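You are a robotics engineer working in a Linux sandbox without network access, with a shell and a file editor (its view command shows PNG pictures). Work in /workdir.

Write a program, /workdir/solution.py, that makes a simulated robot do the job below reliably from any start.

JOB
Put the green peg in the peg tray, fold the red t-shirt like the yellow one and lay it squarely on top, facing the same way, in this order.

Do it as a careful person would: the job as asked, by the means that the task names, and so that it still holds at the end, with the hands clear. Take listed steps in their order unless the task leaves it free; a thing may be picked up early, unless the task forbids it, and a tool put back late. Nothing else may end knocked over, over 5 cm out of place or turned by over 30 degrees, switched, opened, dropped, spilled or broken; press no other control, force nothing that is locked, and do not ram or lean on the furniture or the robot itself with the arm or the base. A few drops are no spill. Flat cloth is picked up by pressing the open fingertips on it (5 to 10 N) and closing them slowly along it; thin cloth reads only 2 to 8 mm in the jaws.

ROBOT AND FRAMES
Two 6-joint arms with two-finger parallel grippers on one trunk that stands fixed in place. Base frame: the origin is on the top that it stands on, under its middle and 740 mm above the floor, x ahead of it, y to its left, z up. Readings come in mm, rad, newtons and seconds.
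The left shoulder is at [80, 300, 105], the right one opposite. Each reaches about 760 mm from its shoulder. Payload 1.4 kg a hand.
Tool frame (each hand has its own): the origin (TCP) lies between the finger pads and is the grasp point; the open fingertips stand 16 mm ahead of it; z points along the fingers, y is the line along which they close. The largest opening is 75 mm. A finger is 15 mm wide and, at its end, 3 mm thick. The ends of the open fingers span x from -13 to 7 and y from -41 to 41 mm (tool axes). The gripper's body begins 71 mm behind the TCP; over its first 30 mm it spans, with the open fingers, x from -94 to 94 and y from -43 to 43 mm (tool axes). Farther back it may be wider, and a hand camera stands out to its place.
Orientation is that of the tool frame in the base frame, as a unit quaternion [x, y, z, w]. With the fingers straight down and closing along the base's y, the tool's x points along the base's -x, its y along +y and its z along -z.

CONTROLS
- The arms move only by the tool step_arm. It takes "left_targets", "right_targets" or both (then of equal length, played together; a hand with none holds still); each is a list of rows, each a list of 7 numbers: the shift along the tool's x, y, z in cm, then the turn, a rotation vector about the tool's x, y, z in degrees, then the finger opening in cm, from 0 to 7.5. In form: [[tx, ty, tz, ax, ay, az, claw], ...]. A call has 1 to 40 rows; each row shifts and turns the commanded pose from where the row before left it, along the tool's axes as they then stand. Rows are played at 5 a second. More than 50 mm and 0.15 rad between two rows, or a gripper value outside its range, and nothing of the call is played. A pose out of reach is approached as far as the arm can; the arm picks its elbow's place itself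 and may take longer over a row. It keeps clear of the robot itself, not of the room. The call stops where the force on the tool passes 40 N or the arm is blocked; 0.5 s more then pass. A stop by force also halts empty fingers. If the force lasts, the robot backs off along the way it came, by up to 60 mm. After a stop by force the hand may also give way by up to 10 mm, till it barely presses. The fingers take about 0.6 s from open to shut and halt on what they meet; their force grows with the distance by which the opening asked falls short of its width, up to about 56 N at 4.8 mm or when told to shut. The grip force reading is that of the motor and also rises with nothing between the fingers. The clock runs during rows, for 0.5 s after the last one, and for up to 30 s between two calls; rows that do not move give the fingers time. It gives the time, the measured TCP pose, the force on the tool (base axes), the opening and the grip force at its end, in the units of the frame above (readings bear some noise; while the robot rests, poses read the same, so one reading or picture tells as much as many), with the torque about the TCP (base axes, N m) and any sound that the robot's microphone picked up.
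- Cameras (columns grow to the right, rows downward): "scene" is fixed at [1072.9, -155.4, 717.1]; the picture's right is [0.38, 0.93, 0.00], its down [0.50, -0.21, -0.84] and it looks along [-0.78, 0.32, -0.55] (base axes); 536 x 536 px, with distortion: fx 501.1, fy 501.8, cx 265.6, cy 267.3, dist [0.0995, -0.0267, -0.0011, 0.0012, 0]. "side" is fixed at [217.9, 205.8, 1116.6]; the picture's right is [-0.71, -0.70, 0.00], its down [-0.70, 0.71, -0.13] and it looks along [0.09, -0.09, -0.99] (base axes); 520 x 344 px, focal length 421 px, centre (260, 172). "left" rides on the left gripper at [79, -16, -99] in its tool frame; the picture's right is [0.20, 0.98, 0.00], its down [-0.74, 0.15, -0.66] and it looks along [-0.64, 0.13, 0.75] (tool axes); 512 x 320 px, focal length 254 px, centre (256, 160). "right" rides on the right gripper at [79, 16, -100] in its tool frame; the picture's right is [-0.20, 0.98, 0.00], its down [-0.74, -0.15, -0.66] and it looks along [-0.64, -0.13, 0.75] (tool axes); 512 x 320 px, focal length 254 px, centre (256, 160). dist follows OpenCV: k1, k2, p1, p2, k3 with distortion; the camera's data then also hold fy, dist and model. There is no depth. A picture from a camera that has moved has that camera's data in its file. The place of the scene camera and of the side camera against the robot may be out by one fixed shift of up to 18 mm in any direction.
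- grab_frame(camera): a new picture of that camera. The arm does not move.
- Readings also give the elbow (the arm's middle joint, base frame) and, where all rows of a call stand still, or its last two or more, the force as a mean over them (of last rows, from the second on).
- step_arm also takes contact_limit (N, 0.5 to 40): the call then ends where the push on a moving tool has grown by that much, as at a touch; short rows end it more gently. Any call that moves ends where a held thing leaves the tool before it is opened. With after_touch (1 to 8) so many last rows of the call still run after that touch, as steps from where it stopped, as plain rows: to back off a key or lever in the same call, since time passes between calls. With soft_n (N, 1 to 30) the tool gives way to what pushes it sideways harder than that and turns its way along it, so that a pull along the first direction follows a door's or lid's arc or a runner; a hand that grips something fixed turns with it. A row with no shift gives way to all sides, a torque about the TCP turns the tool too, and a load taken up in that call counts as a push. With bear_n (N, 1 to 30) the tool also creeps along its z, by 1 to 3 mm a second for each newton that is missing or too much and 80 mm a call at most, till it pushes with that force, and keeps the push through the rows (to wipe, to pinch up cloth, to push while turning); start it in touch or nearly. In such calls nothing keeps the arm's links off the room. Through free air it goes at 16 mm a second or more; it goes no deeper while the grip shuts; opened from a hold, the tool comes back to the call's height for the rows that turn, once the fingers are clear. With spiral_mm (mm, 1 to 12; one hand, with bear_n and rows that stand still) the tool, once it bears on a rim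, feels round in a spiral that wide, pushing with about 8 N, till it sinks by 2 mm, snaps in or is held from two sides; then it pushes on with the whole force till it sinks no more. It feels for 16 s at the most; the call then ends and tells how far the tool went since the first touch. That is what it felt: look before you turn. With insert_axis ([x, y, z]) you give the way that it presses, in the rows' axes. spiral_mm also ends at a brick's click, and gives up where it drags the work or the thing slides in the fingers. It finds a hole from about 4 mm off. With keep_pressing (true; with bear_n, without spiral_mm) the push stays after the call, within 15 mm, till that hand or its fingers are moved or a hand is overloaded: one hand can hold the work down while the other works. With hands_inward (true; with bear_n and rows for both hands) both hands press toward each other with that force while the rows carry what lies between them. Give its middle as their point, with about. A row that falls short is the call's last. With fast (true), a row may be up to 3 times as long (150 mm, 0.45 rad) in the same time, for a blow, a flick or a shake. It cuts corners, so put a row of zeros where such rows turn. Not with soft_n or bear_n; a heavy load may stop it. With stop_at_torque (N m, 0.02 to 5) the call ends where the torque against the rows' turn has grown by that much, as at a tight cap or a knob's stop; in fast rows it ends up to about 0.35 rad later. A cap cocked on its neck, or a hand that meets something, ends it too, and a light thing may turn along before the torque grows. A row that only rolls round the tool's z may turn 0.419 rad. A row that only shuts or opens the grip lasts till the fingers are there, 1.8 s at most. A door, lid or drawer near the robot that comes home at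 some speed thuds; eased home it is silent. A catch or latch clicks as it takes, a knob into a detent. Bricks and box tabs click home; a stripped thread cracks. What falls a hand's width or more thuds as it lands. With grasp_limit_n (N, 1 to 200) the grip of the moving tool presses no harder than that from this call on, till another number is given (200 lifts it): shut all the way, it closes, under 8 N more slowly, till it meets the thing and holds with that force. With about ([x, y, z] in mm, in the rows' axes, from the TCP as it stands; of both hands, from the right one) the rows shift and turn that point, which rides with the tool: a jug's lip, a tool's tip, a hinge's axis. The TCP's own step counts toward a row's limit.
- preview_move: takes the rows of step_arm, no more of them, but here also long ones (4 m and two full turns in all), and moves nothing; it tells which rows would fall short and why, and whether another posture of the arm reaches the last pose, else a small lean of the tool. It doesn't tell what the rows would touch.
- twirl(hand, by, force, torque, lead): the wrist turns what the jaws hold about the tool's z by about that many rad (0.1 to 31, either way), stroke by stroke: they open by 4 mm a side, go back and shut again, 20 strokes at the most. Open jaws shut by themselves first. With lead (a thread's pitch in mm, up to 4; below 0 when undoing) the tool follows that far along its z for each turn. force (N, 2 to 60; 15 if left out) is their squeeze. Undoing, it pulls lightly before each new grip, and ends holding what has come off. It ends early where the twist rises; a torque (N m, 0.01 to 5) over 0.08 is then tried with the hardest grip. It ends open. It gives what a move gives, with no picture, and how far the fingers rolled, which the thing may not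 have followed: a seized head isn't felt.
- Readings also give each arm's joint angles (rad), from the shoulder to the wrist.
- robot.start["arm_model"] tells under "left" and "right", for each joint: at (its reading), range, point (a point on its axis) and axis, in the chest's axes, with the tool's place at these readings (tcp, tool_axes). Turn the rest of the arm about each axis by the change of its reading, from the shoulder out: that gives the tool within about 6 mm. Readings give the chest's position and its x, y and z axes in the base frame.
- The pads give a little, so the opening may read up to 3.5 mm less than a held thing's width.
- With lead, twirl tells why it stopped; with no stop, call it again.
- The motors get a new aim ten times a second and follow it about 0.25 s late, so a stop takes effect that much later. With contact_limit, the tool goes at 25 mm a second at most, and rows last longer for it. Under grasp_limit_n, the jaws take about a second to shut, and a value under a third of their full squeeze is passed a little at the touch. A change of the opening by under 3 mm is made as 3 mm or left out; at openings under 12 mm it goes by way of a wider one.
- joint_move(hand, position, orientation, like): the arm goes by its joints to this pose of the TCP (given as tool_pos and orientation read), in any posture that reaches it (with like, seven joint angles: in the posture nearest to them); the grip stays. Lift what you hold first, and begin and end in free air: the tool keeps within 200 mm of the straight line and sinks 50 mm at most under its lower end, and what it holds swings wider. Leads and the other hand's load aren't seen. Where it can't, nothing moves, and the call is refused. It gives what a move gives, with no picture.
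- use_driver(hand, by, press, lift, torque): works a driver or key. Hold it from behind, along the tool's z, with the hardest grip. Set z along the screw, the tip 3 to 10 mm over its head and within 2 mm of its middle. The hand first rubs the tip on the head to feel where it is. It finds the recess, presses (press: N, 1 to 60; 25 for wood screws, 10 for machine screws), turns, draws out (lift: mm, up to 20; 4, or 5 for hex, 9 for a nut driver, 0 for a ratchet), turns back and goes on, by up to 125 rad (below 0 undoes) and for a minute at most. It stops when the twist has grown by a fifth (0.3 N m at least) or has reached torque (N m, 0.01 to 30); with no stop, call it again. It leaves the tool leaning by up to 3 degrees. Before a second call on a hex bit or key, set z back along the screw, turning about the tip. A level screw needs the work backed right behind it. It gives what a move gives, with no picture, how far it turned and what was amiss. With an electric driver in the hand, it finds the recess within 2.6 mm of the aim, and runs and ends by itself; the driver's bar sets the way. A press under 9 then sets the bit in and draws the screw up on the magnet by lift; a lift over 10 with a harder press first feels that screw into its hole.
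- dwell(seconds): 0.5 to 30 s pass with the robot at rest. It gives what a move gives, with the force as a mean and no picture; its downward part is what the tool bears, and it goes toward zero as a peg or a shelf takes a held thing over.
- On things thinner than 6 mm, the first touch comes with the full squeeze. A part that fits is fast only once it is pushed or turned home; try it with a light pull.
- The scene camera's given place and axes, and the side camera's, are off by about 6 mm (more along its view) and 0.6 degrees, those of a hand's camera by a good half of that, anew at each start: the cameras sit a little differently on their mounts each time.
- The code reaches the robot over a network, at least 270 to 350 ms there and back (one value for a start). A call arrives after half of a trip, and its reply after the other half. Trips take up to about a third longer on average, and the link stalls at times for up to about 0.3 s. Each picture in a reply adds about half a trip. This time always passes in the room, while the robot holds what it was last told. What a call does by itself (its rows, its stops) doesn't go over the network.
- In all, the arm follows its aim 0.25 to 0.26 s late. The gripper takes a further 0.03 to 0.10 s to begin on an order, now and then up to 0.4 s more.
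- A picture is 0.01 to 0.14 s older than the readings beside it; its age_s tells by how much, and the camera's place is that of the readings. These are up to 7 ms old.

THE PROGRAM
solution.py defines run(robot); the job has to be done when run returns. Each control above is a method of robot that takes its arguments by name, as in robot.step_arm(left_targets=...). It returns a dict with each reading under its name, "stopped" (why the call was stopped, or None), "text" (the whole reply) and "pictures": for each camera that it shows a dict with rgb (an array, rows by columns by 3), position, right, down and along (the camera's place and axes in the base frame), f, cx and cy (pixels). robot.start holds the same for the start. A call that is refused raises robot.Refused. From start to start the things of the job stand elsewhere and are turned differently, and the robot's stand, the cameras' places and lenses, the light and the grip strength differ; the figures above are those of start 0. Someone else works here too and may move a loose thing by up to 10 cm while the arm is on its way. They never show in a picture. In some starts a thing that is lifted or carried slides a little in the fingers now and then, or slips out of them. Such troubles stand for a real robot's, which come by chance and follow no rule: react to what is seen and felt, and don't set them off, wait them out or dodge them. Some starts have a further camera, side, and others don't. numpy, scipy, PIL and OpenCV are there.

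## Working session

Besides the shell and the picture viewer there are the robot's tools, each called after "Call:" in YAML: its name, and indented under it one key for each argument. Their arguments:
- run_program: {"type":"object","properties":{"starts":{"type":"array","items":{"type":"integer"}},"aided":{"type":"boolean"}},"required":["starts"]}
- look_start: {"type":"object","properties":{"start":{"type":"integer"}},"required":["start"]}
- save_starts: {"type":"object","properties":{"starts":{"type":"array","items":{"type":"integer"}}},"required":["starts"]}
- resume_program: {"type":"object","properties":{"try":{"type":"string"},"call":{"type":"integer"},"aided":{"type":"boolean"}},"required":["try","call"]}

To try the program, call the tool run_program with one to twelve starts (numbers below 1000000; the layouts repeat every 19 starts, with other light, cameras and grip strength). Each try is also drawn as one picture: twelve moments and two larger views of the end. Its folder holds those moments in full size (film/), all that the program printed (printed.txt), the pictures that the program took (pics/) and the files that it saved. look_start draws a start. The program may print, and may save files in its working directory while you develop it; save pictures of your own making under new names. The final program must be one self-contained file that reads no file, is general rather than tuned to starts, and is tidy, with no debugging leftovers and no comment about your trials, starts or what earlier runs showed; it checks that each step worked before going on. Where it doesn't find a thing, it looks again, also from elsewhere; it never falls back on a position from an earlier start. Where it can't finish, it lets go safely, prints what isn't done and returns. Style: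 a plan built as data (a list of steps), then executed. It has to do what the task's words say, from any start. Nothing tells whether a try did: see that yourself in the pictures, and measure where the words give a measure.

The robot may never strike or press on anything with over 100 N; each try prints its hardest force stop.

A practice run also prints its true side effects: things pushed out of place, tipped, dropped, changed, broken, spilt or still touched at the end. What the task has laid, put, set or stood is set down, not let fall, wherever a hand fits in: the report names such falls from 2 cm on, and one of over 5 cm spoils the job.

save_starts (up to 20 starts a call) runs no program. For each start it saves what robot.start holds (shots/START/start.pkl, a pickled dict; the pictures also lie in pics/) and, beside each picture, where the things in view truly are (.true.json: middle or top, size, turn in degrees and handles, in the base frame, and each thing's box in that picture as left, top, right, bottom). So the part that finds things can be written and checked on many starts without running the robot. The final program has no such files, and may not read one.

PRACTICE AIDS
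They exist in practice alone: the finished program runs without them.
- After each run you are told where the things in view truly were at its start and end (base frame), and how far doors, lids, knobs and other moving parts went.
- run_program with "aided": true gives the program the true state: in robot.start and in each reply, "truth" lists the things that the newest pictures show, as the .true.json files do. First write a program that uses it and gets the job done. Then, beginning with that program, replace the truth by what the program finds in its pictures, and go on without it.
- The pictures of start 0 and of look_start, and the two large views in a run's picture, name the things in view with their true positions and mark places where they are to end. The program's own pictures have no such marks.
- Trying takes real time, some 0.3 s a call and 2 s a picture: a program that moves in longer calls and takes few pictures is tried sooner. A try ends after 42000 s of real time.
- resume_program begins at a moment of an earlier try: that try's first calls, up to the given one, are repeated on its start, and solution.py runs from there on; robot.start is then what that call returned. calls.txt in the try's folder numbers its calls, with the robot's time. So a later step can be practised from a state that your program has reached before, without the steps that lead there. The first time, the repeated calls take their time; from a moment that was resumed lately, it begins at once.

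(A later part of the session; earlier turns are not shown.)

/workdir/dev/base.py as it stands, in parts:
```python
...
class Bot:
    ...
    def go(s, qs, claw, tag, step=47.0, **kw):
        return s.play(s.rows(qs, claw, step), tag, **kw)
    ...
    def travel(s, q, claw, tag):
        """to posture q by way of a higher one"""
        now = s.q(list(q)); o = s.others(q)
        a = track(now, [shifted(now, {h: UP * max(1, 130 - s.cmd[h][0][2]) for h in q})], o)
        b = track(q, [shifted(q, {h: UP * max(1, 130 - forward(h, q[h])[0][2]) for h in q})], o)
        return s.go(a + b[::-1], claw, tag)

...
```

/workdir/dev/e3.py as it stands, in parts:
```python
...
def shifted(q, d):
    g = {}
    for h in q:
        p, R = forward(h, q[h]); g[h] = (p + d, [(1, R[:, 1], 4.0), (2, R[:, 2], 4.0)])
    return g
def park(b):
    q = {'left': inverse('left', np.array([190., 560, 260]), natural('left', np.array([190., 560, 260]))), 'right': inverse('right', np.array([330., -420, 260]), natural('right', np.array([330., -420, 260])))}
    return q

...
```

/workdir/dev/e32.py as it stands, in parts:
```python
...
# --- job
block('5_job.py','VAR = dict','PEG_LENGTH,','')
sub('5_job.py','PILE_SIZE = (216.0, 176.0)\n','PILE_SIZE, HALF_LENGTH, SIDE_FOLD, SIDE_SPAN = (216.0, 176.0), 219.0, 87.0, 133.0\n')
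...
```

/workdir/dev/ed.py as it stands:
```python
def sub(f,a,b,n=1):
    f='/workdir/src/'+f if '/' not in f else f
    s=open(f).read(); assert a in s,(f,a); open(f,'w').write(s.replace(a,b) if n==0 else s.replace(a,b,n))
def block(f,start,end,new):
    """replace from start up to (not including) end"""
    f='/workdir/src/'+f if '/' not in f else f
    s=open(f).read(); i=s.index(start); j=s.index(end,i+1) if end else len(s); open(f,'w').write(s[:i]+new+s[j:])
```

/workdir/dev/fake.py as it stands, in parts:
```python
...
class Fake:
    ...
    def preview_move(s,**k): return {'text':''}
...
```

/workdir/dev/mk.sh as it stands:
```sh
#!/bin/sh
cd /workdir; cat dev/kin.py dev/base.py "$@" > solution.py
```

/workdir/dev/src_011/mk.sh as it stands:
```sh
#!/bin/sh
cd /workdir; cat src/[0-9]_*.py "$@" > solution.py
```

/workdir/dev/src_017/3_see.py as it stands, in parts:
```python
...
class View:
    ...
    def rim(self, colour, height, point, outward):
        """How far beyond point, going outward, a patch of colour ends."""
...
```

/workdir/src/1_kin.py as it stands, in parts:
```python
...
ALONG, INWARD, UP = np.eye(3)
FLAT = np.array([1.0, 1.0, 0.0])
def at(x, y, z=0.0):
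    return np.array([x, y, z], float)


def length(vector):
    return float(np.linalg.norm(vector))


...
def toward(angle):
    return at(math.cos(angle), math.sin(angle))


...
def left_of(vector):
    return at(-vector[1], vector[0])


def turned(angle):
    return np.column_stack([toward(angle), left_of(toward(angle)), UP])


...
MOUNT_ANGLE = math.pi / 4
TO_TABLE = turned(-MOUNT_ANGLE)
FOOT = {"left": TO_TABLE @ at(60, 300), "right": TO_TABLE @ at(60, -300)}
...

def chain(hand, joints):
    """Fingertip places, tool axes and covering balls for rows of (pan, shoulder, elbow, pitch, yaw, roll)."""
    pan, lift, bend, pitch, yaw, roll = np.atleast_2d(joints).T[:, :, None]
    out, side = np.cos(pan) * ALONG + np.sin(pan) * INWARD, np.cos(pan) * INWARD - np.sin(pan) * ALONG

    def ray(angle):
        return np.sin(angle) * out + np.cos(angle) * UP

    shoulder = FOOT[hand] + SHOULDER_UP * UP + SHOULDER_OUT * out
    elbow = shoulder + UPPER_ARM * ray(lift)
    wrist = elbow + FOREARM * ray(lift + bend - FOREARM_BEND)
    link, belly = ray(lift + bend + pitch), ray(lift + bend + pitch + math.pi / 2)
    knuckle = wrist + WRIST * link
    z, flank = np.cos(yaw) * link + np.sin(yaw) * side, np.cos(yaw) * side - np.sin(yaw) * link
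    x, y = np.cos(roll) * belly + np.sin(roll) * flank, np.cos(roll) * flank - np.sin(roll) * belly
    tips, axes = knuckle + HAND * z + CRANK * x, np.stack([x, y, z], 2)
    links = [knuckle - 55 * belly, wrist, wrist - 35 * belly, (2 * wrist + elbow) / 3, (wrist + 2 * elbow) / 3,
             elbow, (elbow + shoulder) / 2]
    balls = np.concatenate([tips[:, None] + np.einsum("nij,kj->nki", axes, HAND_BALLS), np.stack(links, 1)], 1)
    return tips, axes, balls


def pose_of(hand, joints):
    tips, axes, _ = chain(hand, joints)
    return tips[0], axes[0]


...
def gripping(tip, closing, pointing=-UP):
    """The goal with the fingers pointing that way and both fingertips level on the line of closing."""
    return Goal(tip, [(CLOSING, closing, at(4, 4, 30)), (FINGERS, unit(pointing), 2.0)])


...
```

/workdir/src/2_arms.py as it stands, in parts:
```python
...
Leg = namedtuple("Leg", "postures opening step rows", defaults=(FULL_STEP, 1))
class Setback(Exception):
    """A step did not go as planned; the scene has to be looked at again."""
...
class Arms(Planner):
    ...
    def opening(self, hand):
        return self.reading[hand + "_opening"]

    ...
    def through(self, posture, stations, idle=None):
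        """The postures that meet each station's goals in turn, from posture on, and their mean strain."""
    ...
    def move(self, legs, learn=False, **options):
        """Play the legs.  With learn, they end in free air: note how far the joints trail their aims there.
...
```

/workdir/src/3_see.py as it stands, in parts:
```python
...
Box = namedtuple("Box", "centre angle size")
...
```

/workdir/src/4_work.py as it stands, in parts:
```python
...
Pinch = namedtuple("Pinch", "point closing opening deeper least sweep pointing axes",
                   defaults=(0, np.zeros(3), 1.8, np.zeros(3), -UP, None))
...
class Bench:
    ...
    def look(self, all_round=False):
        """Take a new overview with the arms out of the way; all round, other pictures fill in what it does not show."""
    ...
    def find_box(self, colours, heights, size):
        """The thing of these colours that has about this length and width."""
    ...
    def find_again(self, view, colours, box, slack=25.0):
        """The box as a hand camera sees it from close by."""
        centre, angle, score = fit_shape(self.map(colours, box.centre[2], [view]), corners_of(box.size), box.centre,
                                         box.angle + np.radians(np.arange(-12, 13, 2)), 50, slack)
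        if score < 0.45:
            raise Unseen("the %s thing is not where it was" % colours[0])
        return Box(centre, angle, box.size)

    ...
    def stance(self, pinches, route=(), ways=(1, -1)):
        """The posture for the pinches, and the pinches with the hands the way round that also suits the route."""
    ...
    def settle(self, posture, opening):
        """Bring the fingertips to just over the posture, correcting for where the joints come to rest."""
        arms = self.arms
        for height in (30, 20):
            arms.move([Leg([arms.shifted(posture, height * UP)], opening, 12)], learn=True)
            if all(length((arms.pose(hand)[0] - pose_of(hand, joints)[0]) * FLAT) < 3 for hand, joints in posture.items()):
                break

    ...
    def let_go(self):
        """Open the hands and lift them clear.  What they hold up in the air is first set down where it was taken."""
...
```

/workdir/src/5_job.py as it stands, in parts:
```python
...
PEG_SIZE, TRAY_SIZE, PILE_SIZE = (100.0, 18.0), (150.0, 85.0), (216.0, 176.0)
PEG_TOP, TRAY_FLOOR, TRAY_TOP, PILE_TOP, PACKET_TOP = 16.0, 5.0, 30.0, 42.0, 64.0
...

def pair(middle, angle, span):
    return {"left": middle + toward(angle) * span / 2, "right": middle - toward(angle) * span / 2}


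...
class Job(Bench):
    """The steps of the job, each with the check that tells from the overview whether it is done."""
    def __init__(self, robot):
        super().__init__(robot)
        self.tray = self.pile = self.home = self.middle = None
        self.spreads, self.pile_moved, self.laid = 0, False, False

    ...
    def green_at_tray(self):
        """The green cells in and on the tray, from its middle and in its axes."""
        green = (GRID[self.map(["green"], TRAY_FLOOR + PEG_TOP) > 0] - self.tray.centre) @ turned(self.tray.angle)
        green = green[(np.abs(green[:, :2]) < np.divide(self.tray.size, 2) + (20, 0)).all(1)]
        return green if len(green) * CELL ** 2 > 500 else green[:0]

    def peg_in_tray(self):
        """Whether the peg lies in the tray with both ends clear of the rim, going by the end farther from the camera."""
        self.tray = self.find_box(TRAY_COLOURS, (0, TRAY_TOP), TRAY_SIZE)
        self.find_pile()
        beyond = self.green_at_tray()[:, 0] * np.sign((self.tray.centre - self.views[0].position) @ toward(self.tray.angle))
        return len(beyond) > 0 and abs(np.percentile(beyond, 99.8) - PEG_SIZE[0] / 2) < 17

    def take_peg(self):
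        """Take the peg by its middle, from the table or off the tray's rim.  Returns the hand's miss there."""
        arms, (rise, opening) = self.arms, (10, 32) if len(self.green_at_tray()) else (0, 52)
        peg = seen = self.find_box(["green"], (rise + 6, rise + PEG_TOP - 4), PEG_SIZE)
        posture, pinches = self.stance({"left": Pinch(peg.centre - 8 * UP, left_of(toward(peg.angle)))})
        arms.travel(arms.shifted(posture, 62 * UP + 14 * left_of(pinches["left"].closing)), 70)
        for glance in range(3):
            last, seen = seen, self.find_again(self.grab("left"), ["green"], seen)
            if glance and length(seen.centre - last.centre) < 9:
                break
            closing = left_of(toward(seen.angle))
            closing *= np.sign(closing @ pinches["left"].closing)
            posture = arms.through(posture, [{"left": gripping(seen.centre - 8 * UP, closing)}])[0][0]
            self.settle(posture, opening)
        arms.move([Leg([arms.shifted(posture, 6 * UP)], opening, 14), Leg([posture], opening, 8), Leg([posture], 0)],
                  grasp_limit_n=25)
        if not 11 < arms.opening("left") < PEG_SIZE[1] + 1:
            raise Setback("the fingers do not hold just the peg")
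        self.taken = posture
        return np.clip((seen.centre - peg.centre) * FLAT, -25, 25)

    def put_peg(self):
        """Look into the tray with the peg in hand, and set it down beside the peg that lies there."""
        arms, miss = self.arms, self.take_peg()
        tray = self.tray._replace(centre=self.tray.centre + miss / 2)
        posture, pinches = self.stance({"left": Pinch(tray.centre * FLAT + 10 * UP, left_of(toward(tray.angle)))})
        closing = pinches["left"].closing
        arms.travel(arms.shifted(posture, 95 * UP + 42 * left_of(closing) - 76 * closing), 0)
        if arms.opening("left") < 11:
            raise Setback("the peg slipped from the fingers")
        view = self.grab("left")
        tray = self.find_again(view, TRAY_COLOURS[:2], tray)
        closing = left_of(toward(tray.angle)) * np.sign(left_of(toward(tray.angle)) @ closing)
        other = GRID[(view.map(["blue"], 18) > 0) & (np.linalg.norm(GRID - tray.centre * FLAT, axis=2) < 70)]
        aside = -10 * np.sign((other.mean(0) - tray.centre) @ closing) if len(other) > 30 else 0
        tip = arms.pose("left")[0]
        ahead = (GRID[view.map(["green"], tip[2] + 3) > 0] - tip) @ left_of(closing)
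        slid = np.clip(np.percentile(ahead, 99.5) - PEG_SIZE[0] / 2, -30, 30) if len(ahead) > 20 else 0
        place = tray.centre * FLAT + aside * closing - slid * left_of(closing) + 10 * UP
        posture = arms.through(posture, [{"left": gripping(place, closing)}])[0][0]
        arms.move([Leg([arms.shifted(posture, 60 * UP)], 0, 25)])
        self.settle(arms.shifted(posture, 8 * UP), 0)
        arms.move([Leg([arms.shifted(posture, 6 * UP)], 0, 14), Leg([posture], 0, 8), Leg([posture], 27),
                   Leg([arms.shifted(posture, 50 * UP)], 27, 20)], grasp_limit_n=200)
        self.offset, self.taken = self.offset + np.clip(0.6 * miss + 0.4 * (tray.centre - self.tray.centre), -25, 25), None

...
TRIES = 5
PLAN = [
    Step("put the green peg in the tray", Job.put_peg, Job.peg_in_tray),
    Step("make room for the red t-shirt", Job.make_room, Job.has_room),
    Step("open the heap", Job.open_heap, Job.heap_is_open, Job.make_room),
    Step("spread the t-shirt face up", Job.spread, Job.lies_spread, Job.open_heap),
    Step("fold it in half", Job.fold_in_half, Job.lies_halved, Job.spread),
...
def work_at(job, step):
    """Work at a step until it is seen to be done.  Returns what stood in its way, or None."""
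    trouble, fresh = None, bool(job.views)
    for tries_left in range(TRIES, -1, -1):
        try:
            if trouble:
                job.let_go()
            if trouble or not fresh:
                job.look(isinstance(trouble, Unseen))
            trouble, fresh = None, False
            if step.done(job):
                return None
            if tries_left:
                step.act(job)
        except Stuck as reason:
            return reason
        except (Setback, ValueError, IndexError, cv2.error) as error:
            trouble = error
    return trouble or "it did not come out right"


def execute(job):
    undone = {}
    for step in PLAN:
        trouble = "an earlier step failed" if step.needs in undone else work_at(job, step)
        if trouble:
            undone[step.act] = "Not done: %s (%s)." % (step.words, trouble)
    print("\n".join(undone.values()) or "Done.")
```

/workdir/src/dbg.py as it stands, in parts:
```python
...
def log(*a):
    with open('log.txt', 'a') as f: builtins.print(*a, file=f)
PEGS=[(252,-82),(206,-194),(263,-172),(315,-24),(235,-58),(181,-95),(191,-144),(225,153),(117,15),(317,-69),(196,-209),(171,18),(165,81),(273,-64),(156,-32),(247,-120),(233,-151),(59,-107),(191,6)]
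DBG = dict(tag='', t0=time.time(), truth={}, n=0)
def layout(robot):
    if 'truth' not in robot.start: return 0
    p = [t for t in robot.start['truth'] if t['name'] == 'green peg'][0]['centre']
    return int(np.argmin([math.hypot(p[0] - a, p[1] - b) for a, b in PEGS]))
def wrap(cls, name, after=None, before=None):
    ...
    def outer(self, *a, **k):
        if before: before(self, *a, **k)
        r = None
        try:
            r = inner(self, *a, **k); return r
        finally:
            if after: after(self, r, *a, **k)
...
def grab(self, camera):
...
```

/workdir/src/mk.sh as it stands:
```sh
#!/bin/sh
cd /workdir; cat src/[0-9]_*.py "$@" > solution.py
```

```bash
cd /workdir; cut -c1-1500 runs/046_start580/log.txt; cat runs/046_start580/printed.txt
```

```text
[50.8s real 43] put_peg rows 27  
     left at [  49.2 -251.5   73.6] err [ -0.3 -18.2  13.6] jerr [ 0.8  1.7 -6.2  1.2  0.7 -0.3] tilt 9 open 52.4 F [-1.3  3.7  0.6]
lean 0 closing 0 opening 52
{'stopped': None, 'text': 'left hand would fall short: row 1, 2, 3, 4, 5, 6, 7, 8, 9, 10, 11, 12, 13, 14, 15, 16, 17, 18, 19, 20, 21, 22, 23, 24 (row 1: joint 4 at its end (1 is at the shoulder); short by 7.0 mm and 0.07 rad; no clear posture reaches the last pose from here)', 'left hand would fall short': 'row 1, 2, 3, 4, 5, 6, 7, 8, 9, 10, 11, 12, 13, 14, 15, 16, 17, 18, 19, 20, 21, 22, 23, 24 (row 1: joint 4 at its end (1 is at the shoulder); short by 7.0 mm and 0.07 rad; no clear posture reaches the last pose from here)', 'truth': [{'name': 'green peg', 'centre': [110.0, -189.0, 8.0], 'size': [102.0, 18.0, 16.0], 'yaw': 83.0, 'tilt': 0, 'foot_top_z': [0.0, 16.0]}, {'name': 'peg tray', 'top': [485.0, 513.0, 5.0], 'size': [140.0, 75.0], 'yaw': 62.0}, {'name': 'red t-shirt', 'centre': [347.0, 131.0, 26.0],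 'corners': [[443.0, 161.0, 31.0], [316.0, 262.0, 7.0], [258.0, 59.0, 8.0], [420.0, 39.0, 5.0]], 'top_z': 73.0, 'own_corners': [[336.0, 147.0, 1.0], [332.0, 80.0, 1.0], [330.0, 38.0, 5.0], [334.0, 229.0, 1.0]], 'lies_open': 0.24, 'neck': [283.0, 36.0, 1.0]}]}
  x 60 .......................
  x 80 .......................
  x 100 .......................
  x 120 .......................
  x 140 .......................
  x 160 .......................
  x 180 .......................
  x 200 .......................
lean 0.6 closing 0 opening 52
  x 60 .....B.................
  x 80 .....B.................
  x 100 ......B................
  x 120 .......B...............
  x 140 ...........B...........
  x 160 .................B.....
  x 180 ..................r....
  x 200 .................r.....
lean 0.6 closing 0 opening 30
  x 60 .....B.................
  x 80 .....B.................
  x 100 ......B................
  x 120 .......B...............
  x 140 ...........B...........
  x 160 .................B.....
  x 180 ..................r....
  x 200 .................r.....
lean 0.3 closing 0 opening 30
  x 60 ....B..................
  x 80 ....B..................
  x 100 ....B..................
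  x 120 ......B................
  x 140 .......B...............
  x 160 ...........r...........
  x 180 ...........r...........
  x 200 ..........r............
lean 0.3 closing 60 opening 30
  x 60 ..B....................
  x 80 ...B...................
  x 100 ....B..................
  x 120 .....B.................
  x 140 ..........r............
  x 160 ..........r............
  x 180 ..........r............
  x 200 .........r.............
lean 0.3 closing -60 opening 30
  x 60 ..B....................
  x 80 ...B...................
  x 100 ......B................
  x 120 ......B................
  x 140 ........B..............
  x 160 .........r.............
  x 180 ........r..............
  x 200 ........r..............
```

```bash
cd /workdir; cat dev/r39b.py; sed -n 1,60p dev/fake2.py
```

```text
# peg only; the first placing is spoilt on purpose where SPOIL says so
SPOIL = {0: 27, 3: -27, 9: 27, 10: -27, 17: 27, 18: -27}
_again = Bench.find_again
def again(self, view, colours, box, *a):
    r = _again(self, view, colours, box, *a)
    if colours[0] == 'brown' and DBG.get('spoil'):
        r = r._replace(centre=r.centre + DBG.pop('spoil') * toward(r.angle))
    return r
Bench.find_again = again
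def note(job, r):
    t, p = DBG['truth']['peg tray'], DBG['truth']['green peg']
    F = turned(math.radians(t['yaw'])); b = (np.array(DBG['truth']['blue peg']['centre']) - t['centre']) @ F
    log('   NOTE peg', (np.array(p['centre']) - t['centre']) @ F * (1, -np.sign(b[1]), 1), 'blue', b, 'tray', t['centre'], 'offset', job.offset)
wrap(Job, 'green_at_tray', note)
def run(robot):
    DBG['spoil'] = SPOIL.get(layout(robot)) if SPOILT else 0
    del PLAN[1:]
    execute(Job(robot))
SPOILT = False
"""dry run: kinematic stand-in with drawn maps. python3 dev/fake2.py [-v] starts"""
import sys,pickle,json,glob,os,numpy as np,importlib.util,time,math,cv2
from scipy.spatial.transform import Rotation as Rot
sys.path.insert(0,'/workdir/dev')
from col import truth
def loadsol():
    spec=importlib.util.spec_from_file_location('sol','/workdir/solution.py'); S=importlib.util.module_from_spec(spec); spec.loader.exec_module(S); return S
HALF=[(0,15),(60,-5),(148,35),(243,115),(190,198),(148,178),(148,413)]
def shirt(stage,job,f):
    if stage=='heap': return None
    e=job.edge
    def st(pts,o,deg):
        up=S.toward(math.radians(deg)); return [S.at(*o)-t*up+s*S.left_of(up) for s,t in pts]
    other=[(-s,t) for s,t in HALF[::-1]]
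    d=f.d; b=f.b; deg=-15 if e>-350 else -8
    hb=S.at(b-15,e+335)+413*S.toward(math.radians(deg))-148*S.left_of(S.toward(math.radians(deg)))
    B=st([(225,140),(190,198),(148,178),(148,413)]+other[:-1],hb[:2]+S.at(0,min(305,-45-e)-312)[:2],deg)
    if stage=='open_heap': return [(65+d,-100),(370+d,-28),(372+d,-80),(345+d,-92),(470+d,-280),(300+d,-420),(150+d,-420),(80+d,-280),(0+d,-280)]
    if stage=='spread': return B
    if stage=='fold_in_half': return st([(0,15),(60,-5),(148,35),(190,20),(200,120),(148,178),(148,214),(-148,214),(-148,178),(-200,120),(-190,20),(-148,35),(-60,-5)],(300,job.middle[1]),0)
    return f.pile+S.corners_of((180,219))@S.turned(0.05)[:,:2].T
THICK=dict(left=3 if '-thin' in sys.argv else 5,right=3 if '-thin2' in sys.argv else 5)
class Fake:
    class Refused(Exception): pass
    def __init__(s,n):
        s.start=pickle.load(open(f'/workdir/shots/{n}/start.pkl','rb')); s.T=truth(n)
        s.start['truth']=list(s.T.values()); s.r=dict(s.start); s.r['text']=''; s.warn={}
    def say(s,*a):
        key=(S.DBG['tag'],a[0],a[1])
        if key not in s.warn: s.warn[key]=1; S.log('WARN',S.DBG['tag'],*a)
    def step_arm(s,**k):
        r=dict(s.r); P={}
        for h in S.HANDS:
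            if h+'_targets' in k:
                p=np.array(r[h+'_tool_pos']);R=Rot.from_quat(r[h+'_orientation']).as_matrix(); rows=k[h+'_targets']; assert 0<len(rows)<=40; P[h]=[]
                for row in rows:
                    m=3 if k.get('fast') else 1
                    assert np.linalg.norm(row[:3])<=5*m and np.radians(np.linalg.norm(row[3:6]))<=0.15*m and 0<=row[6]<=7.5,row
                    p=p+R@np.array(row[:3])*10; R=R@Rot.from_rotvec(np.radians(row[3:6])).as_matrix()
                    A=S.TO_TABLE@R; tip=S.TO_TABLE@p+A@S.TIP; q=S.joints_for(h,tip,A); P[h].append(q); t,_,b=S.chain(h,q); b=b[0]
                    if min((q-S.LOW).min(),(S.HIGH-q).min())<0.012 or S.length(t[0]-tip)>1: s.say('LIMIT',h,tip,np.degrees(q))
                    c=(np.linalg.norm(np.cross(b,S.POLE),axis=1)-S.RADII).min()
                    if c<52: s.say('POLE',h,tip,round(c))
                    if S.length((tip-S.FOOT[h])[:2])<195 and tip[2]<200: s.say('OWN',h,tip)
                r[h+'_tool_pos']=p.tolist(); r[h+'_orientation']=Rot.from_matrix(R).as_quat().tolist(); r[h+'_opening']=max(16 if S.DBG['tag']=='put_peg' else THICK[h],row[6]*10)
        for h in S.HANDS:
            if h not in P:
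                A=S.TO_TABLE@Rot.from_quat(r[h+'_orientation']).as_matrix(); P[h]=[S.joints_for(h,S.TO_TABLE@r[h+'_tool_pos']+A@S.TIP,A)]*len(rows)
        a,b=(S.chain(h,np.array(P[h]))[2] for h in S.HANDS); G=np.linalg.norm(a[:,:,None]-b[:,None],axis=3)-S.RADII[:,None]-S.RADII; c=G.min(); i=np.unravel_index(G.argmin(),G.shape)
        if c<24: s.say('CLOSE',S.DBG['n'],round(c),'row,ballL,ballR',[int(x) for x in i],'of',len(rows),[S.chain(h,P[h][i[0]])[0][0] for h in S.HANDS])
        r['clock']+=0.85+0.2*len(rows); s.r=r; return r
    def grab_frame(s,camera): return s.start
    def dwell(s,seconds): return s.r
def patch(f):
    def draw(pts):
        m=np.full(S.GRID_SHAPE,-1,np.float32); cv2.fillPoly(m,[S.cell_of(np.array([S.at(*p[:2]) for p in pts]))],1); return m
    def rect(n):
        t=f.T[n]; return S.TO_TABLE@t['centre']+S.corners_of(t['size'][:2])@S.turned(math.radians(t['yaw']-45))[:,:2].T
    f.stage='heap'
    def mp(job,colours,height,views=None):
```

```bash
cd /workdir; python3 - <<'EOF'
import sys; sys.path.insert(0,'dev')
from ed import *
sub('1_kin.py','''def chain(hand, joints):''','''def leeway(point):
    """How far a place on the table lies beyond the room that the robot keeps around its pole and its foot plates."""
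    ahead, aside, _ = TO_TABLE.T @ point
    return min(math.hypot(ahead, aside) - 120, math.hypot(ahead - 60, max(0, abs(abs(aside) - 300) - 65)) - 88)


def chain(hand, joints):''')
block('5_job.py','    def take_peg(self):','    def put_peg(self):','''    def take_peg(self):
        """Take the peg from the table or off the tray's rim.  Returns the hand's miss there."""
        arms, (rise, opening) = self.arms, (10, 32) if len(self.green_at_tray()) else (0, 52)
        peg = seen = self.find_box(["green"], (rise + 6, rise + PEG_TOP - 4), PEG_SIZE)
        posture, pinches = self.stance({"left": Pinch(hold_on(peg), left_of(toward(peg.angle)))})
        arms.travel(arms.shifted(posture, 62 * UP + 14 * left_of(pinches["left"].closing)), 70)
        for glance in range(3):
            last, seen = seen, self.find_again(self.grab("left"), ["green"], seen)
            if glance and length(seen.centre - last.centre) < 9:
                break
            closing = left_of(toward(seen.angle))
            closing *= np.sign(closing @ pinches["left"].closing)
            posture = arms.through(posture, [{"left": gripping(hold_on(seen), closing)}])[0][0]
            self.settle(posture, opening)
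        arms.move([Leg([arms.shifted(posture, 6 * UP)], opening, 14), Leg([posture], opening, 8), Leg([posture], 0)],
                  grasp_limit_n=25)
        if not 11 < arms.opening("left") < PEG_SIZE[1] + 1:
            raise Setback("the fingers do not hold just the peg")
        self.taken = posture
        return np.clip((seen.centre - peg.centre) * FLAT, -25, 25)

''')
sub('5_job.py','''def pair(middle, angle, span):''','''def hold_on(peg):
    """Where to take the peg: as near its middle as the robot's own body allows."""
    places = peg.centre - 8 * UP + np.outer(np.arange(-36, 37, 3), toward(peg.angle))
    return max(places, key=lambda place: min(0, leeway(place)) - 0.2 * length(place - peg.centre))


def pair(middle, angle, span):''')
sub('5_job.py','PEG_SIZE[0] / 2, -30, 30)','PEG_SIZE[0] / 2, -38, 38)')
EOF
cat > dev/r47.py <<'EOF'


def preview(arms, hand, poses, opening):
    keep = dict(arms.aim), dict(arms.claw)
    rows = arms.rows(hand, [(*p, opening) for p in poses])
    arms.aim, arms.claw = keep
    return arms.robot.preview_move(**{hand + '_targets': rows})

def free(c, a):
    for s in (-51, -25, 0, 25, 51):
        x, y = c + s * toward(a)[:2]
        if math.hypot(x, y) < 60 or (16 < x < 104 and 191 < abs(y) < 409): return False
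    return True

def run(robot):
    job = Job(robot); arms = job.arms; job.look(); job.peg_in_tray()
    rng = np.random.default_rng(layout(robot)); n = tried = 0; quiet = open('mute.txt', 'w')
    while n < 14:
        c = np.array(PEGS[rng.integers(19)]) + 100 * math.sqrt(rng.random()) * toward(rng.random() * 7)[:2]; a = rng.random() * math.pi
        if not free(c, a): continue
        tried += 1
        p = TO_TABLE @ at(*c, 12)
        if leeway(p) > 30 or p[0] < -170: continue
        n += 1
        peg = Box(p, a - MOUNT_ANGLE, PEG_SIZE); stage = 'hover'
        try:
            posture, pinches = job.stance({"left": Pinch(hold_on(peg), left_of(toward(peg.angle)))})
            cost = arms.through(posture, [{'left': gripping(hold_on(peg), pinches['left'].closing)}])[1]
            arms.travel(arms.shifted(posture, 62 * UP + 14 * left_of(pinches["left"].closing)), 70); stage = 'settle'
            job.settle(arms.shifted(posture, 8 * UP), 52); stage = 'last'
            tip, axes = arms.aim['left']
            r = preview(arms, 'left', [(tip - 12 * UP, axes), (tip - 24 * UP, axes)], 52)['text']
            why = 'OK' if 'short' not in r else r[-150:]
        except Setback as e:
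            why = stage + ' ' + str(e) + ' '.join(re.findall(r'\(row.*', arms.reading['text']))
        R = pose_of('left', posture['left'])[1]
        log('CASE', c.round(), round(math.degrees(a)), 'lee', round(leeway(p)), round(leeway(hold_on(peg))), 'off', round(length((hold_on(peg) - p) * FLAT)), 'cost', round(cost, 1), 'tilt', round(math.degrees(math.acos(-R[2, 2]))), 'twist', round(math.degrees(math.acos(min(1, abs(R[:, 1] @ pinches['left'].closing))))), why)
        try: job.let_go(); arms.park()
        except Setback as e: log('CASE park failed', e); job.let_go(); arms.park()
    log('TRIED', tried)
EOF
src/mk.sh src/dbg.py dev/r47.py
```

```text
(no output)
```

Call:
run_program:
  starts: [0,1,2,3,4,5]
  aided: true

```text
start 0: the program ran to its end; ended at 229 s after 82 calls; force stops 0; side effects: none; picture: runs/047_start0/film.png
truly, at the start (base frame, mm): green peg middle [252.0, -82.0, 8.0], turned 65.0 degrees; peg tray top [421.0, 533.0, 5.0], turned 42.0 degrees; red t-shirt middle [318.0, 105.0, 26.0], its own corners (two of the hem, then the upper outer ends) [[306.0, 119.0, 1.0], [310.0, 52.0, 1.0], [313.0, 10.0, 5.0], [293.0, 200.0, 1.0]], the middle of its top edge [266.0, 2.0, 1.0], 24% lying open; folded yellow t-shirt middle [606.0, 292.0, 31.0], turned 46.0 degrees; folded blue t-shirt middle [605.0, 289.0, 10.0], turned 43.0 degrees; peg tray middle [421.0, 533.0, 15.0], turned 42.0 degrees; blue peg middle [410.0, 552.0, 13.0], turned 45.0 degrees
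truly, at the end (base frame, mm): green peg middle [252.0, -82.0, 8.0], turned 65.0 degrees; peg tray top [421.0, 533.0, 5.0], turned 42.0 degrees; red t-shirt middle [318.0, 105.0, 26.0], its own corners (two of the hem, then the upper outer ends) [[306.0, 119.0, 1.0], [310.0, 52.0, 1.0], [313.0, 10.0, 5.0], [293.0, 200.0, 1.0]], the middle of its top edge [266.0, 2.0, 1.0], 24% lying open; blue peg middle [410.0, 552.0, 13.0], turned 45.0 degrees; peg tray middle [421.0, 533.0, 15.0], turned 42.0 degrees

start 1: the program ran to its end; ended at 237 s after 81 calls; force stops 0; side effects: none; picture: runs/047_start1/film.png
truly, at the start (base frame, mm): green peg middle [206.0, -194.0, 8.0], turned 13.0 degrees; peg tray top [354.0, 400.0, 5.0], turned 45.0 degrees; red t-shirt middle [334.0, 126.0, 26.0], its own corners (two of the hem, then the upper outer ends) [[331.0, 145.0, 1.0], [298.0, 87.0, 1.0], [278.0, 50.0, 5.0], [365.0, 220.0, 1.0]], the middle of its top edge [235.0, 68.0, 1.0], 24% lying open; peg tray middle [354.0, 400.0, 15.0], turned 45.0 degrees; blue peg middle [342.0, 420.0, 13.0], turned 48.0 degrees; folded yellow t-shirt middle [573.0, 264.0, 31.0], turned 41.0 degrees; folded blue t-shirt middle [575.0, 263.0, 10.0], turned 38.0 degrees
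truly, at the end (base frame, mm): green peg middle [206.0, -194.0, 8.0], turned 13.0 degrees; peg tray top [354.0, 400.0, 5.0], turned 45.0 degrees; red t-shirt middle [334.0, 126.0, 26.0], its own corners (two of the hem, then the upper outer ends) [[331.0, 145.0, 1.0], [298.0, 87.0, 1.0], [278.0, 50.0, 5.0], [365.0, 220.0, 1.0]], the middle of its top edge [235.0, 68.0, 1.0], 24% lying open; blue peg middle [342.0, 420.0, 13.0], turned 48.0 degrees; peg tray middle [354.0, 400.0, 15.0], turned 45.0 degrees

start 2: the program ran to its end; ended at 235 s after 82 calls; force stops 0; side effects: none; picture: runs/047_start2/film.png
truly, at the start (base frame, mm): green peg middle [263.0, -172.0, 8.0], turned -179.0 degrees; peg tray top [401.0, 439.0, 5.0], turned 61.0 degrees; red t-shirt middle [369.0, 138.0, 26.0], its own corners (two of the hem, then the upper outer ends) [[369.0, 157.0, 1.0], [328.0, 104.0, 1.0], [302.0, 70.0, 5.0], [414.0, 226.0, 1.0]], the middle of its top edge [262.0, 95.0, 1.0], 24% lying open; peg tray middle [401.0, 439.0, 15.0], turned 61.0 degrees; blue peg middle [384.0, 454.0, 13.0], turned 64.0 degrees; folded yellow t-shirt middle [663.0, 351.0, 31.0], turned 50.0 degrees; folded blue t-shirt middle [658.0, 347.0, 10.0], turned 47.0 degrees
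truly, at the end (base frame, mm): green peg middle [263.0, -172.0, 8.0], turned -179.0 degrees; peg tray top [401.0, 439.0, 5.0], turned 61.0 degrees; red t-shirt middle [369.0, 138.0, 26.0], its own corners (two of the hem, then the upper outer ends) [[369.0, 157.0, 1.0], [328.0, 104.0, 1.0], [302.0, 70.0, 5.0], [414.0, 226.0, 1.0]], the middle of its top edge [262.0, 95.0, 1.0], 24% lying open; blue peg middle [384.0, 454.0, 13.0], turned 64.0 degrees; peg tray middle [401.0, 439.0, 15.0], turned 61.0 degrees

start 3: the program ran to its end; ended at 213 s after 79 calls; force stops 0; side effects: none; picture: runs/047_start3/film.png
truly, at the start (base frame, mm): green peg middle [315.0, -24.0, 8.0], turned 12.0 degrees; peg tray top [390.0, 568.0, 5.0], turned 9.0 degrees; red t-shirt middle [294.0, 173.0, 26.0], its own corners (two of the hem, then the upper outer ends) [[281.0, 187.0, 1.0], [284.0, 121.0, 1.0], [287.0, 78.0, 5.0], [270.0, 269.0, 1.0]], the middle of its top edge [241.0, 71.0, 1.0], 24% lying open; peg tray middle [390.0, 568.0, 15.0], turned 9.0 degrees; folded yellow t-shirt middle [660.0, 421.0, 31.0], turned 41.0 degrees; folded blue t-shirt middle [661.0, 420.0, 10.0], turned 39.0 degrees; blue peg middle [391.0, 590.0, 13.0], turned 12.0 degrees
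truly, at the end (base frame, mm): green peg middle [315.0, -24.0, 8.0], turned 12.0 degrees; peg tray top [390.0, 568.0, 5.0], turned 9.0 degrees; red t-shirt middle [294.0, 173.0, 26.0], its own corners (two of the hem, then the upper outer ends) [[281.0, 187.0, 1.0], [284.0, 121.0, 1.0], [287.0, 78.0, 5.0], [270.0, 269.0, 1.0]], the middle of its top edge [241.0, 71.0, 1.0], 24% lying open; blue peg middle [391.0, 590.0, 13.0], turned 12.0 degrees; peg tray middle [390.0, 568.0, 15.0], turned 9.0 degrees

start 4: the program ran to its end; ended at 243 s after 77 calls; force stops 0; side effects: none; picture: runs/047_start4/film.png
truly, at the start (base frame, mm): green peg middle [235.0, -58.0, 8.0], turned 9.0 degrees; peg tray top [349.0, 503.0, 5.0], turned 50.0 degrees; red t-shirt middle [322.0, 81.0, 26.0], its own corners (two of the hem, then the upper outer ends) [[316.0, 99.0, 1.0], [296.0, 35.0, 1.0], [283.0, -5.0, 5.0], [333.0, 179.0, 1.0]], the middle of its top edge [237.0, 4.0, 1.0], 24% lying open; peg tray middle [349.0, 503.0, 15.0], turned 50.0 degrees; folded yellow t-shirt middle [615.0, 364.0, 31.0], turned 46.0 degrees; folded blue t-shirt middle [614.0, 361.0, 10.0], turned 43.0 degrees; blue peg middle [336.0, 521.0, 13.0], turned 53.0 degrees
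truly, at the end (base frame, mm): green peg middle [235.0, -58.0, 8.0], turned 9.0 degrees; peg tray top [349.0, 503.0, 5.0], turned 50.0 degrees; red t-shirt middle [322.0, 81.0, 26.0], its own corners (two of the hem, then the upper outer ends) [[316.0, 99.0, 1.0], [296.0, 35.0, 1.0], [283.0, -5.0, 5.0], [333.0, 179.0, 1.0]], the middle of its top edge [237.0, 4.0, 1.0], 24% lying open; blue peg middle [336.0, 521.0, 13.0], turned 53.0 degrees; peg tray middle [349.0, 503.0, 15.0], turned 50.0 degrees

start 5: the program ran to its end; ended at 237 s after 79 calls; force stops 0; side effects: none; picture: runs/047_start5/film.png
truly, at the start (base frame, mm): green peg middle [181.0, -95.0, 8.0], turned 174.0 degrees; peg tray top [321.0, 423.0, 5.0], turned 76.0 degrees; red t-shirt middle [230.0, 71.0, 26.0], its own corners (two of the hem, then the upper outer ends) [[219.0, 87.0, 1.0], [213.0, 20.0, 1.0], [210.0, -22.0, 5.0], [219.0, 169.0, 1.0]], the middle of its top edge [163.0, -23.0, 1.0], 24% lying open; folded yellow t-shirt middle [541.0, 309.0, 31.0], turned 52.0 degrees; folded blue t-shirt middle [536.0, 304.0, 10.0], turned 50.0 degrees; peg tray middle [321.0, 423.0, 15.0], turned 76.0 degrees; blue peg middle [301.0, 433.0, 13.0], turned 79.0 degrees
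truly, at the end (base frame, mm): green peg middle [181.0, -95.0, 8.0], turned 174.0 degrees; peg tray top [321.0, 423.0, 5.0], turned 76.0 degrees; red t-shirt middle [230.0, 71.0, 26.0], its own corners (two of the hem, then the upper outer ends) [[219.0, 87.0, 1.0], [213.0, 20.0, 1.0], [210.0, -22.0, 5.0], [219.0, 169.0, 1.0]], the middle of its top edge [163.0, -23.0, 1.0], 24% lying open; blue peg middle [301.0, 433.0, 13.0], turned 79.0 degrees; peg tray middle [321.0, 423.0, 15.0], turned 76.0 degrees
```

```bash
cd /workdir; grep -h "^CASE\|TRIED" runs/047_*/log.txt | cut -c1-230 | sort -k1,1 | awk '{print}' > dev/t47.txt; grep -c "OK$" dev/t47.txt; grep -v "OK$" dev/t47.txt; grep "OK$" dev/t47.txt | awk 'NR%4==0'
```

```text
75
CASE [   5. -169.] 29 lee -2 0 off 9 cost 0.6 tilt 21 twist 2 hover a pose was out of reach(row 25: the arm would meet the other arm; short by 20.0 mm and 0.035 rad)
CASE [  -7. -132.] 173 lee 12 12 off 0 cost 1.1 tilt 25 twist 8 settle a pose was out of reach(row 2: the arm would meet the robot's body; short by 4.0 mm and 0.0 rad)
CASE [  65. -153.] 139 lee -6 0 off 9 cost 3.0 tilt 20 twist 22 settle a pose was out of reach(row 2: the arm would meet the robot's body; short by 8.0 mm and 0.0 rad)
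CASE [  94. -152.] 136 lee 2 2 off 0 cost 1.5 tilt 7 twist 15  6.0 mm and 0.0 rad; no clear posture reaches the last pose from here; it does with the tool turned by [-0.227, 0.122, 0.035] rad about the base axes)
CASE [ 108. -184.] 140 lee -18 -8 off 36 cost 3.3 tilt 45 twist 13 settle a pose was out of reach(row 1: the arm would meet the robot's body; short by 11.0 mm and 0.017 rad)
CASE [ 140. -211.] 130 lee -4 0 off 9 cost 2.4 tilt 41 twist 8 hover a pose was out of reach(row 28: the arm would meet the robot's body; short by 9.0 mm and 0.0 rad)
CASE [ 146. -261.] 89 lee -2 -2 off 0 cost 7.2 tilt 45 twist 17 hover a pose was out of reach(row 30: the arm would meet the robot's body; short by 9.0 mm and 0.0 rad)
CASE [-33. -74.] 169 lee -39 -25 off 36 cost 54.2 tilt 40 twist 24 hover a pose was out of reach(row 10: the arm would meet the robot's body; short by 7.0 mm and 0.035 rad)
CASE [106. 159.] 72 lee 1 1 off 0 cost 0.4 tilt 18 twist 0 settle a pose was out of reach(row 3: the arm would meet the robot's body; short by 9.0 mm and 0.035 rad)
TRIED 101
TRIED 104
TRIED 77
TRIED 83
TRIED 89
TRIED 98
CASE [  53. -131.] 153 lee 16 16 off 0 cost 0.6 tilt 18 twist 5 OK
CASE [  93. -132.] 149 lee 20 20 off 0 cost 0.0 tilt 3 twist 1 OK
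CASE [ 107. -144.] 144 lee 15 15 off 0 cost 0.0 tilt 3 twist 1 OK
CASE [ 145. -167.] 6 lee 21 21 off 0 cost 0.0 tilt 0 twist 0 OK
CASE [ 155. -226.] 51 lee 8 8 off 0 cost 1.4 tilt 34 twist 0 OK
CASE [ 175. -280.] 88 lee 27 27 off 0 cost 2.0 tilt 40 twist 3 OK
CASE [ 71. -69.] 55 lee -21 -9 off 36 cost 0.1 tilt 10 twist 0 OK
CASE [102. -30.] 47 lee -14 1 off 27 cost 0.1 tilt 6 twist 2 OK
CASE [109.  19.] 145 lee -9 2 off 15 cost 0.0 tilt 5 twist 1 OK
CASE [113.  51.] 148 lee 4 4 off 0 cost 0.0 tilt 0 twist 0 OK
CASE [117.  -5.] 75 lee -3 0 off 12 cost 0.0 tilt 0 twist 0 OK
CASE [122. -52.] 131 lee 13 13 off 0 cost 0.0 tilt 4 twist 1 OK
CASE [125. -75.] 68 lee 26 26 off 0 cost 0.0 tilt 0 twist 0 OK
CASE [129. -37.] 77 lee 15 15 off 0 cost 0.0 tilt 0 twist 0 OK
CASE [132.  27.] 133 lee 15 15 off 0 cost 0.0 tilt 0 twist 0 OK
CASE [137.  60.] 22 lee 29 29 off 0 cost 0.0 tilt 4 twist 0 OK
CASE [142.  20.] 125 lee 24 24 off 0 cost 0.0 tilt 0 twist 0 OK
CASE [163. 216.] 79 lee 16 16 off 0 cost 0.0 tilt 2 twist 2 OK
```

```bash
cd /workdir; python3 - <<'EOF'
import sys; sys.path.insert(0,'dev')
from ed import *
block('5_job.py','def hold_on(peg):','def pair(','')
sub('5_job.py','''    def take_peg(self):''','''    def hold_on(self, peg):
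        """Where to take the peg: as near its middle as the robot's own body allows, with more to spare at each go."""
        places = peg.centre - 8 * UP + np.outer(np.arange(-36, 37, 3), toward(peg.angle))
        return max(places, key=lambda place: min(14 * self.goes, leeway(place)) - 0.2 * length(place - peg.centre))

    def take_peg(self):''')
sub('5_job.py','Pinch(hold_on(peg)','Pinch(self.hold_on(peg)')
sub('5_job.py','gripping(hold_on(seen)','gripping(self.hold_on(seen)')
sub('5_job.py','self.spreads, self.pile_moved, self.laid = 0, False, False','self.goes, self.spreads, self.pile_moved, self.laid = 0, 0, False, False')
sub('5_job.py','for tries_left in range(TRIES, -1, -1):','for job.goes in range(TRIES + 1):')
sub('5_job.py','if tries_left:','if job.goes < TRIES:')
EOF
cat > dev/r48.py <<'EOF'

FORCE = {0: 36, 1: 36, 2: -36, 3: -36, 7: 36, 10: -36, 13: 36, 16: -36}
def note(job, r):
    t, p = DBG['truth']['peg tray'], DBG['truth']['green peg']
    F = turned(math.radians(t['yaw'])); b = (np.array(DBG['truth']['blue peg']['centre']) - t['centre']) @ F
    log('   NOTE peg', (np.array(p['centre']) - t['centre']) @ F * (1, -np.sign(b[1]), 1), 'blue', b, 'tray', t['centre'], 'offset', job.offset)
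wrap(Job, 'green_at_tray', note)
def run(robot):
    f = FORCE.get(layout(robot))
    if f and robot.start['truth'][0]['centre'] != 0 and not DBG.get('plain'):
        inner = Job.hold_on
        Job.hold_on = lambda s, peg: inner(s, peg) if s.goes else peg.centre - 8 * UP + f * toward(peg.angle) * np.sign(toward(peg.angle) @ (peg.centre - FOOT['left']))
    del PLAN[1:]
    execute(Job(robot))
EOF
src/mk.sh src/dbg.py dev/r48.py
```

```text
(no output)
```

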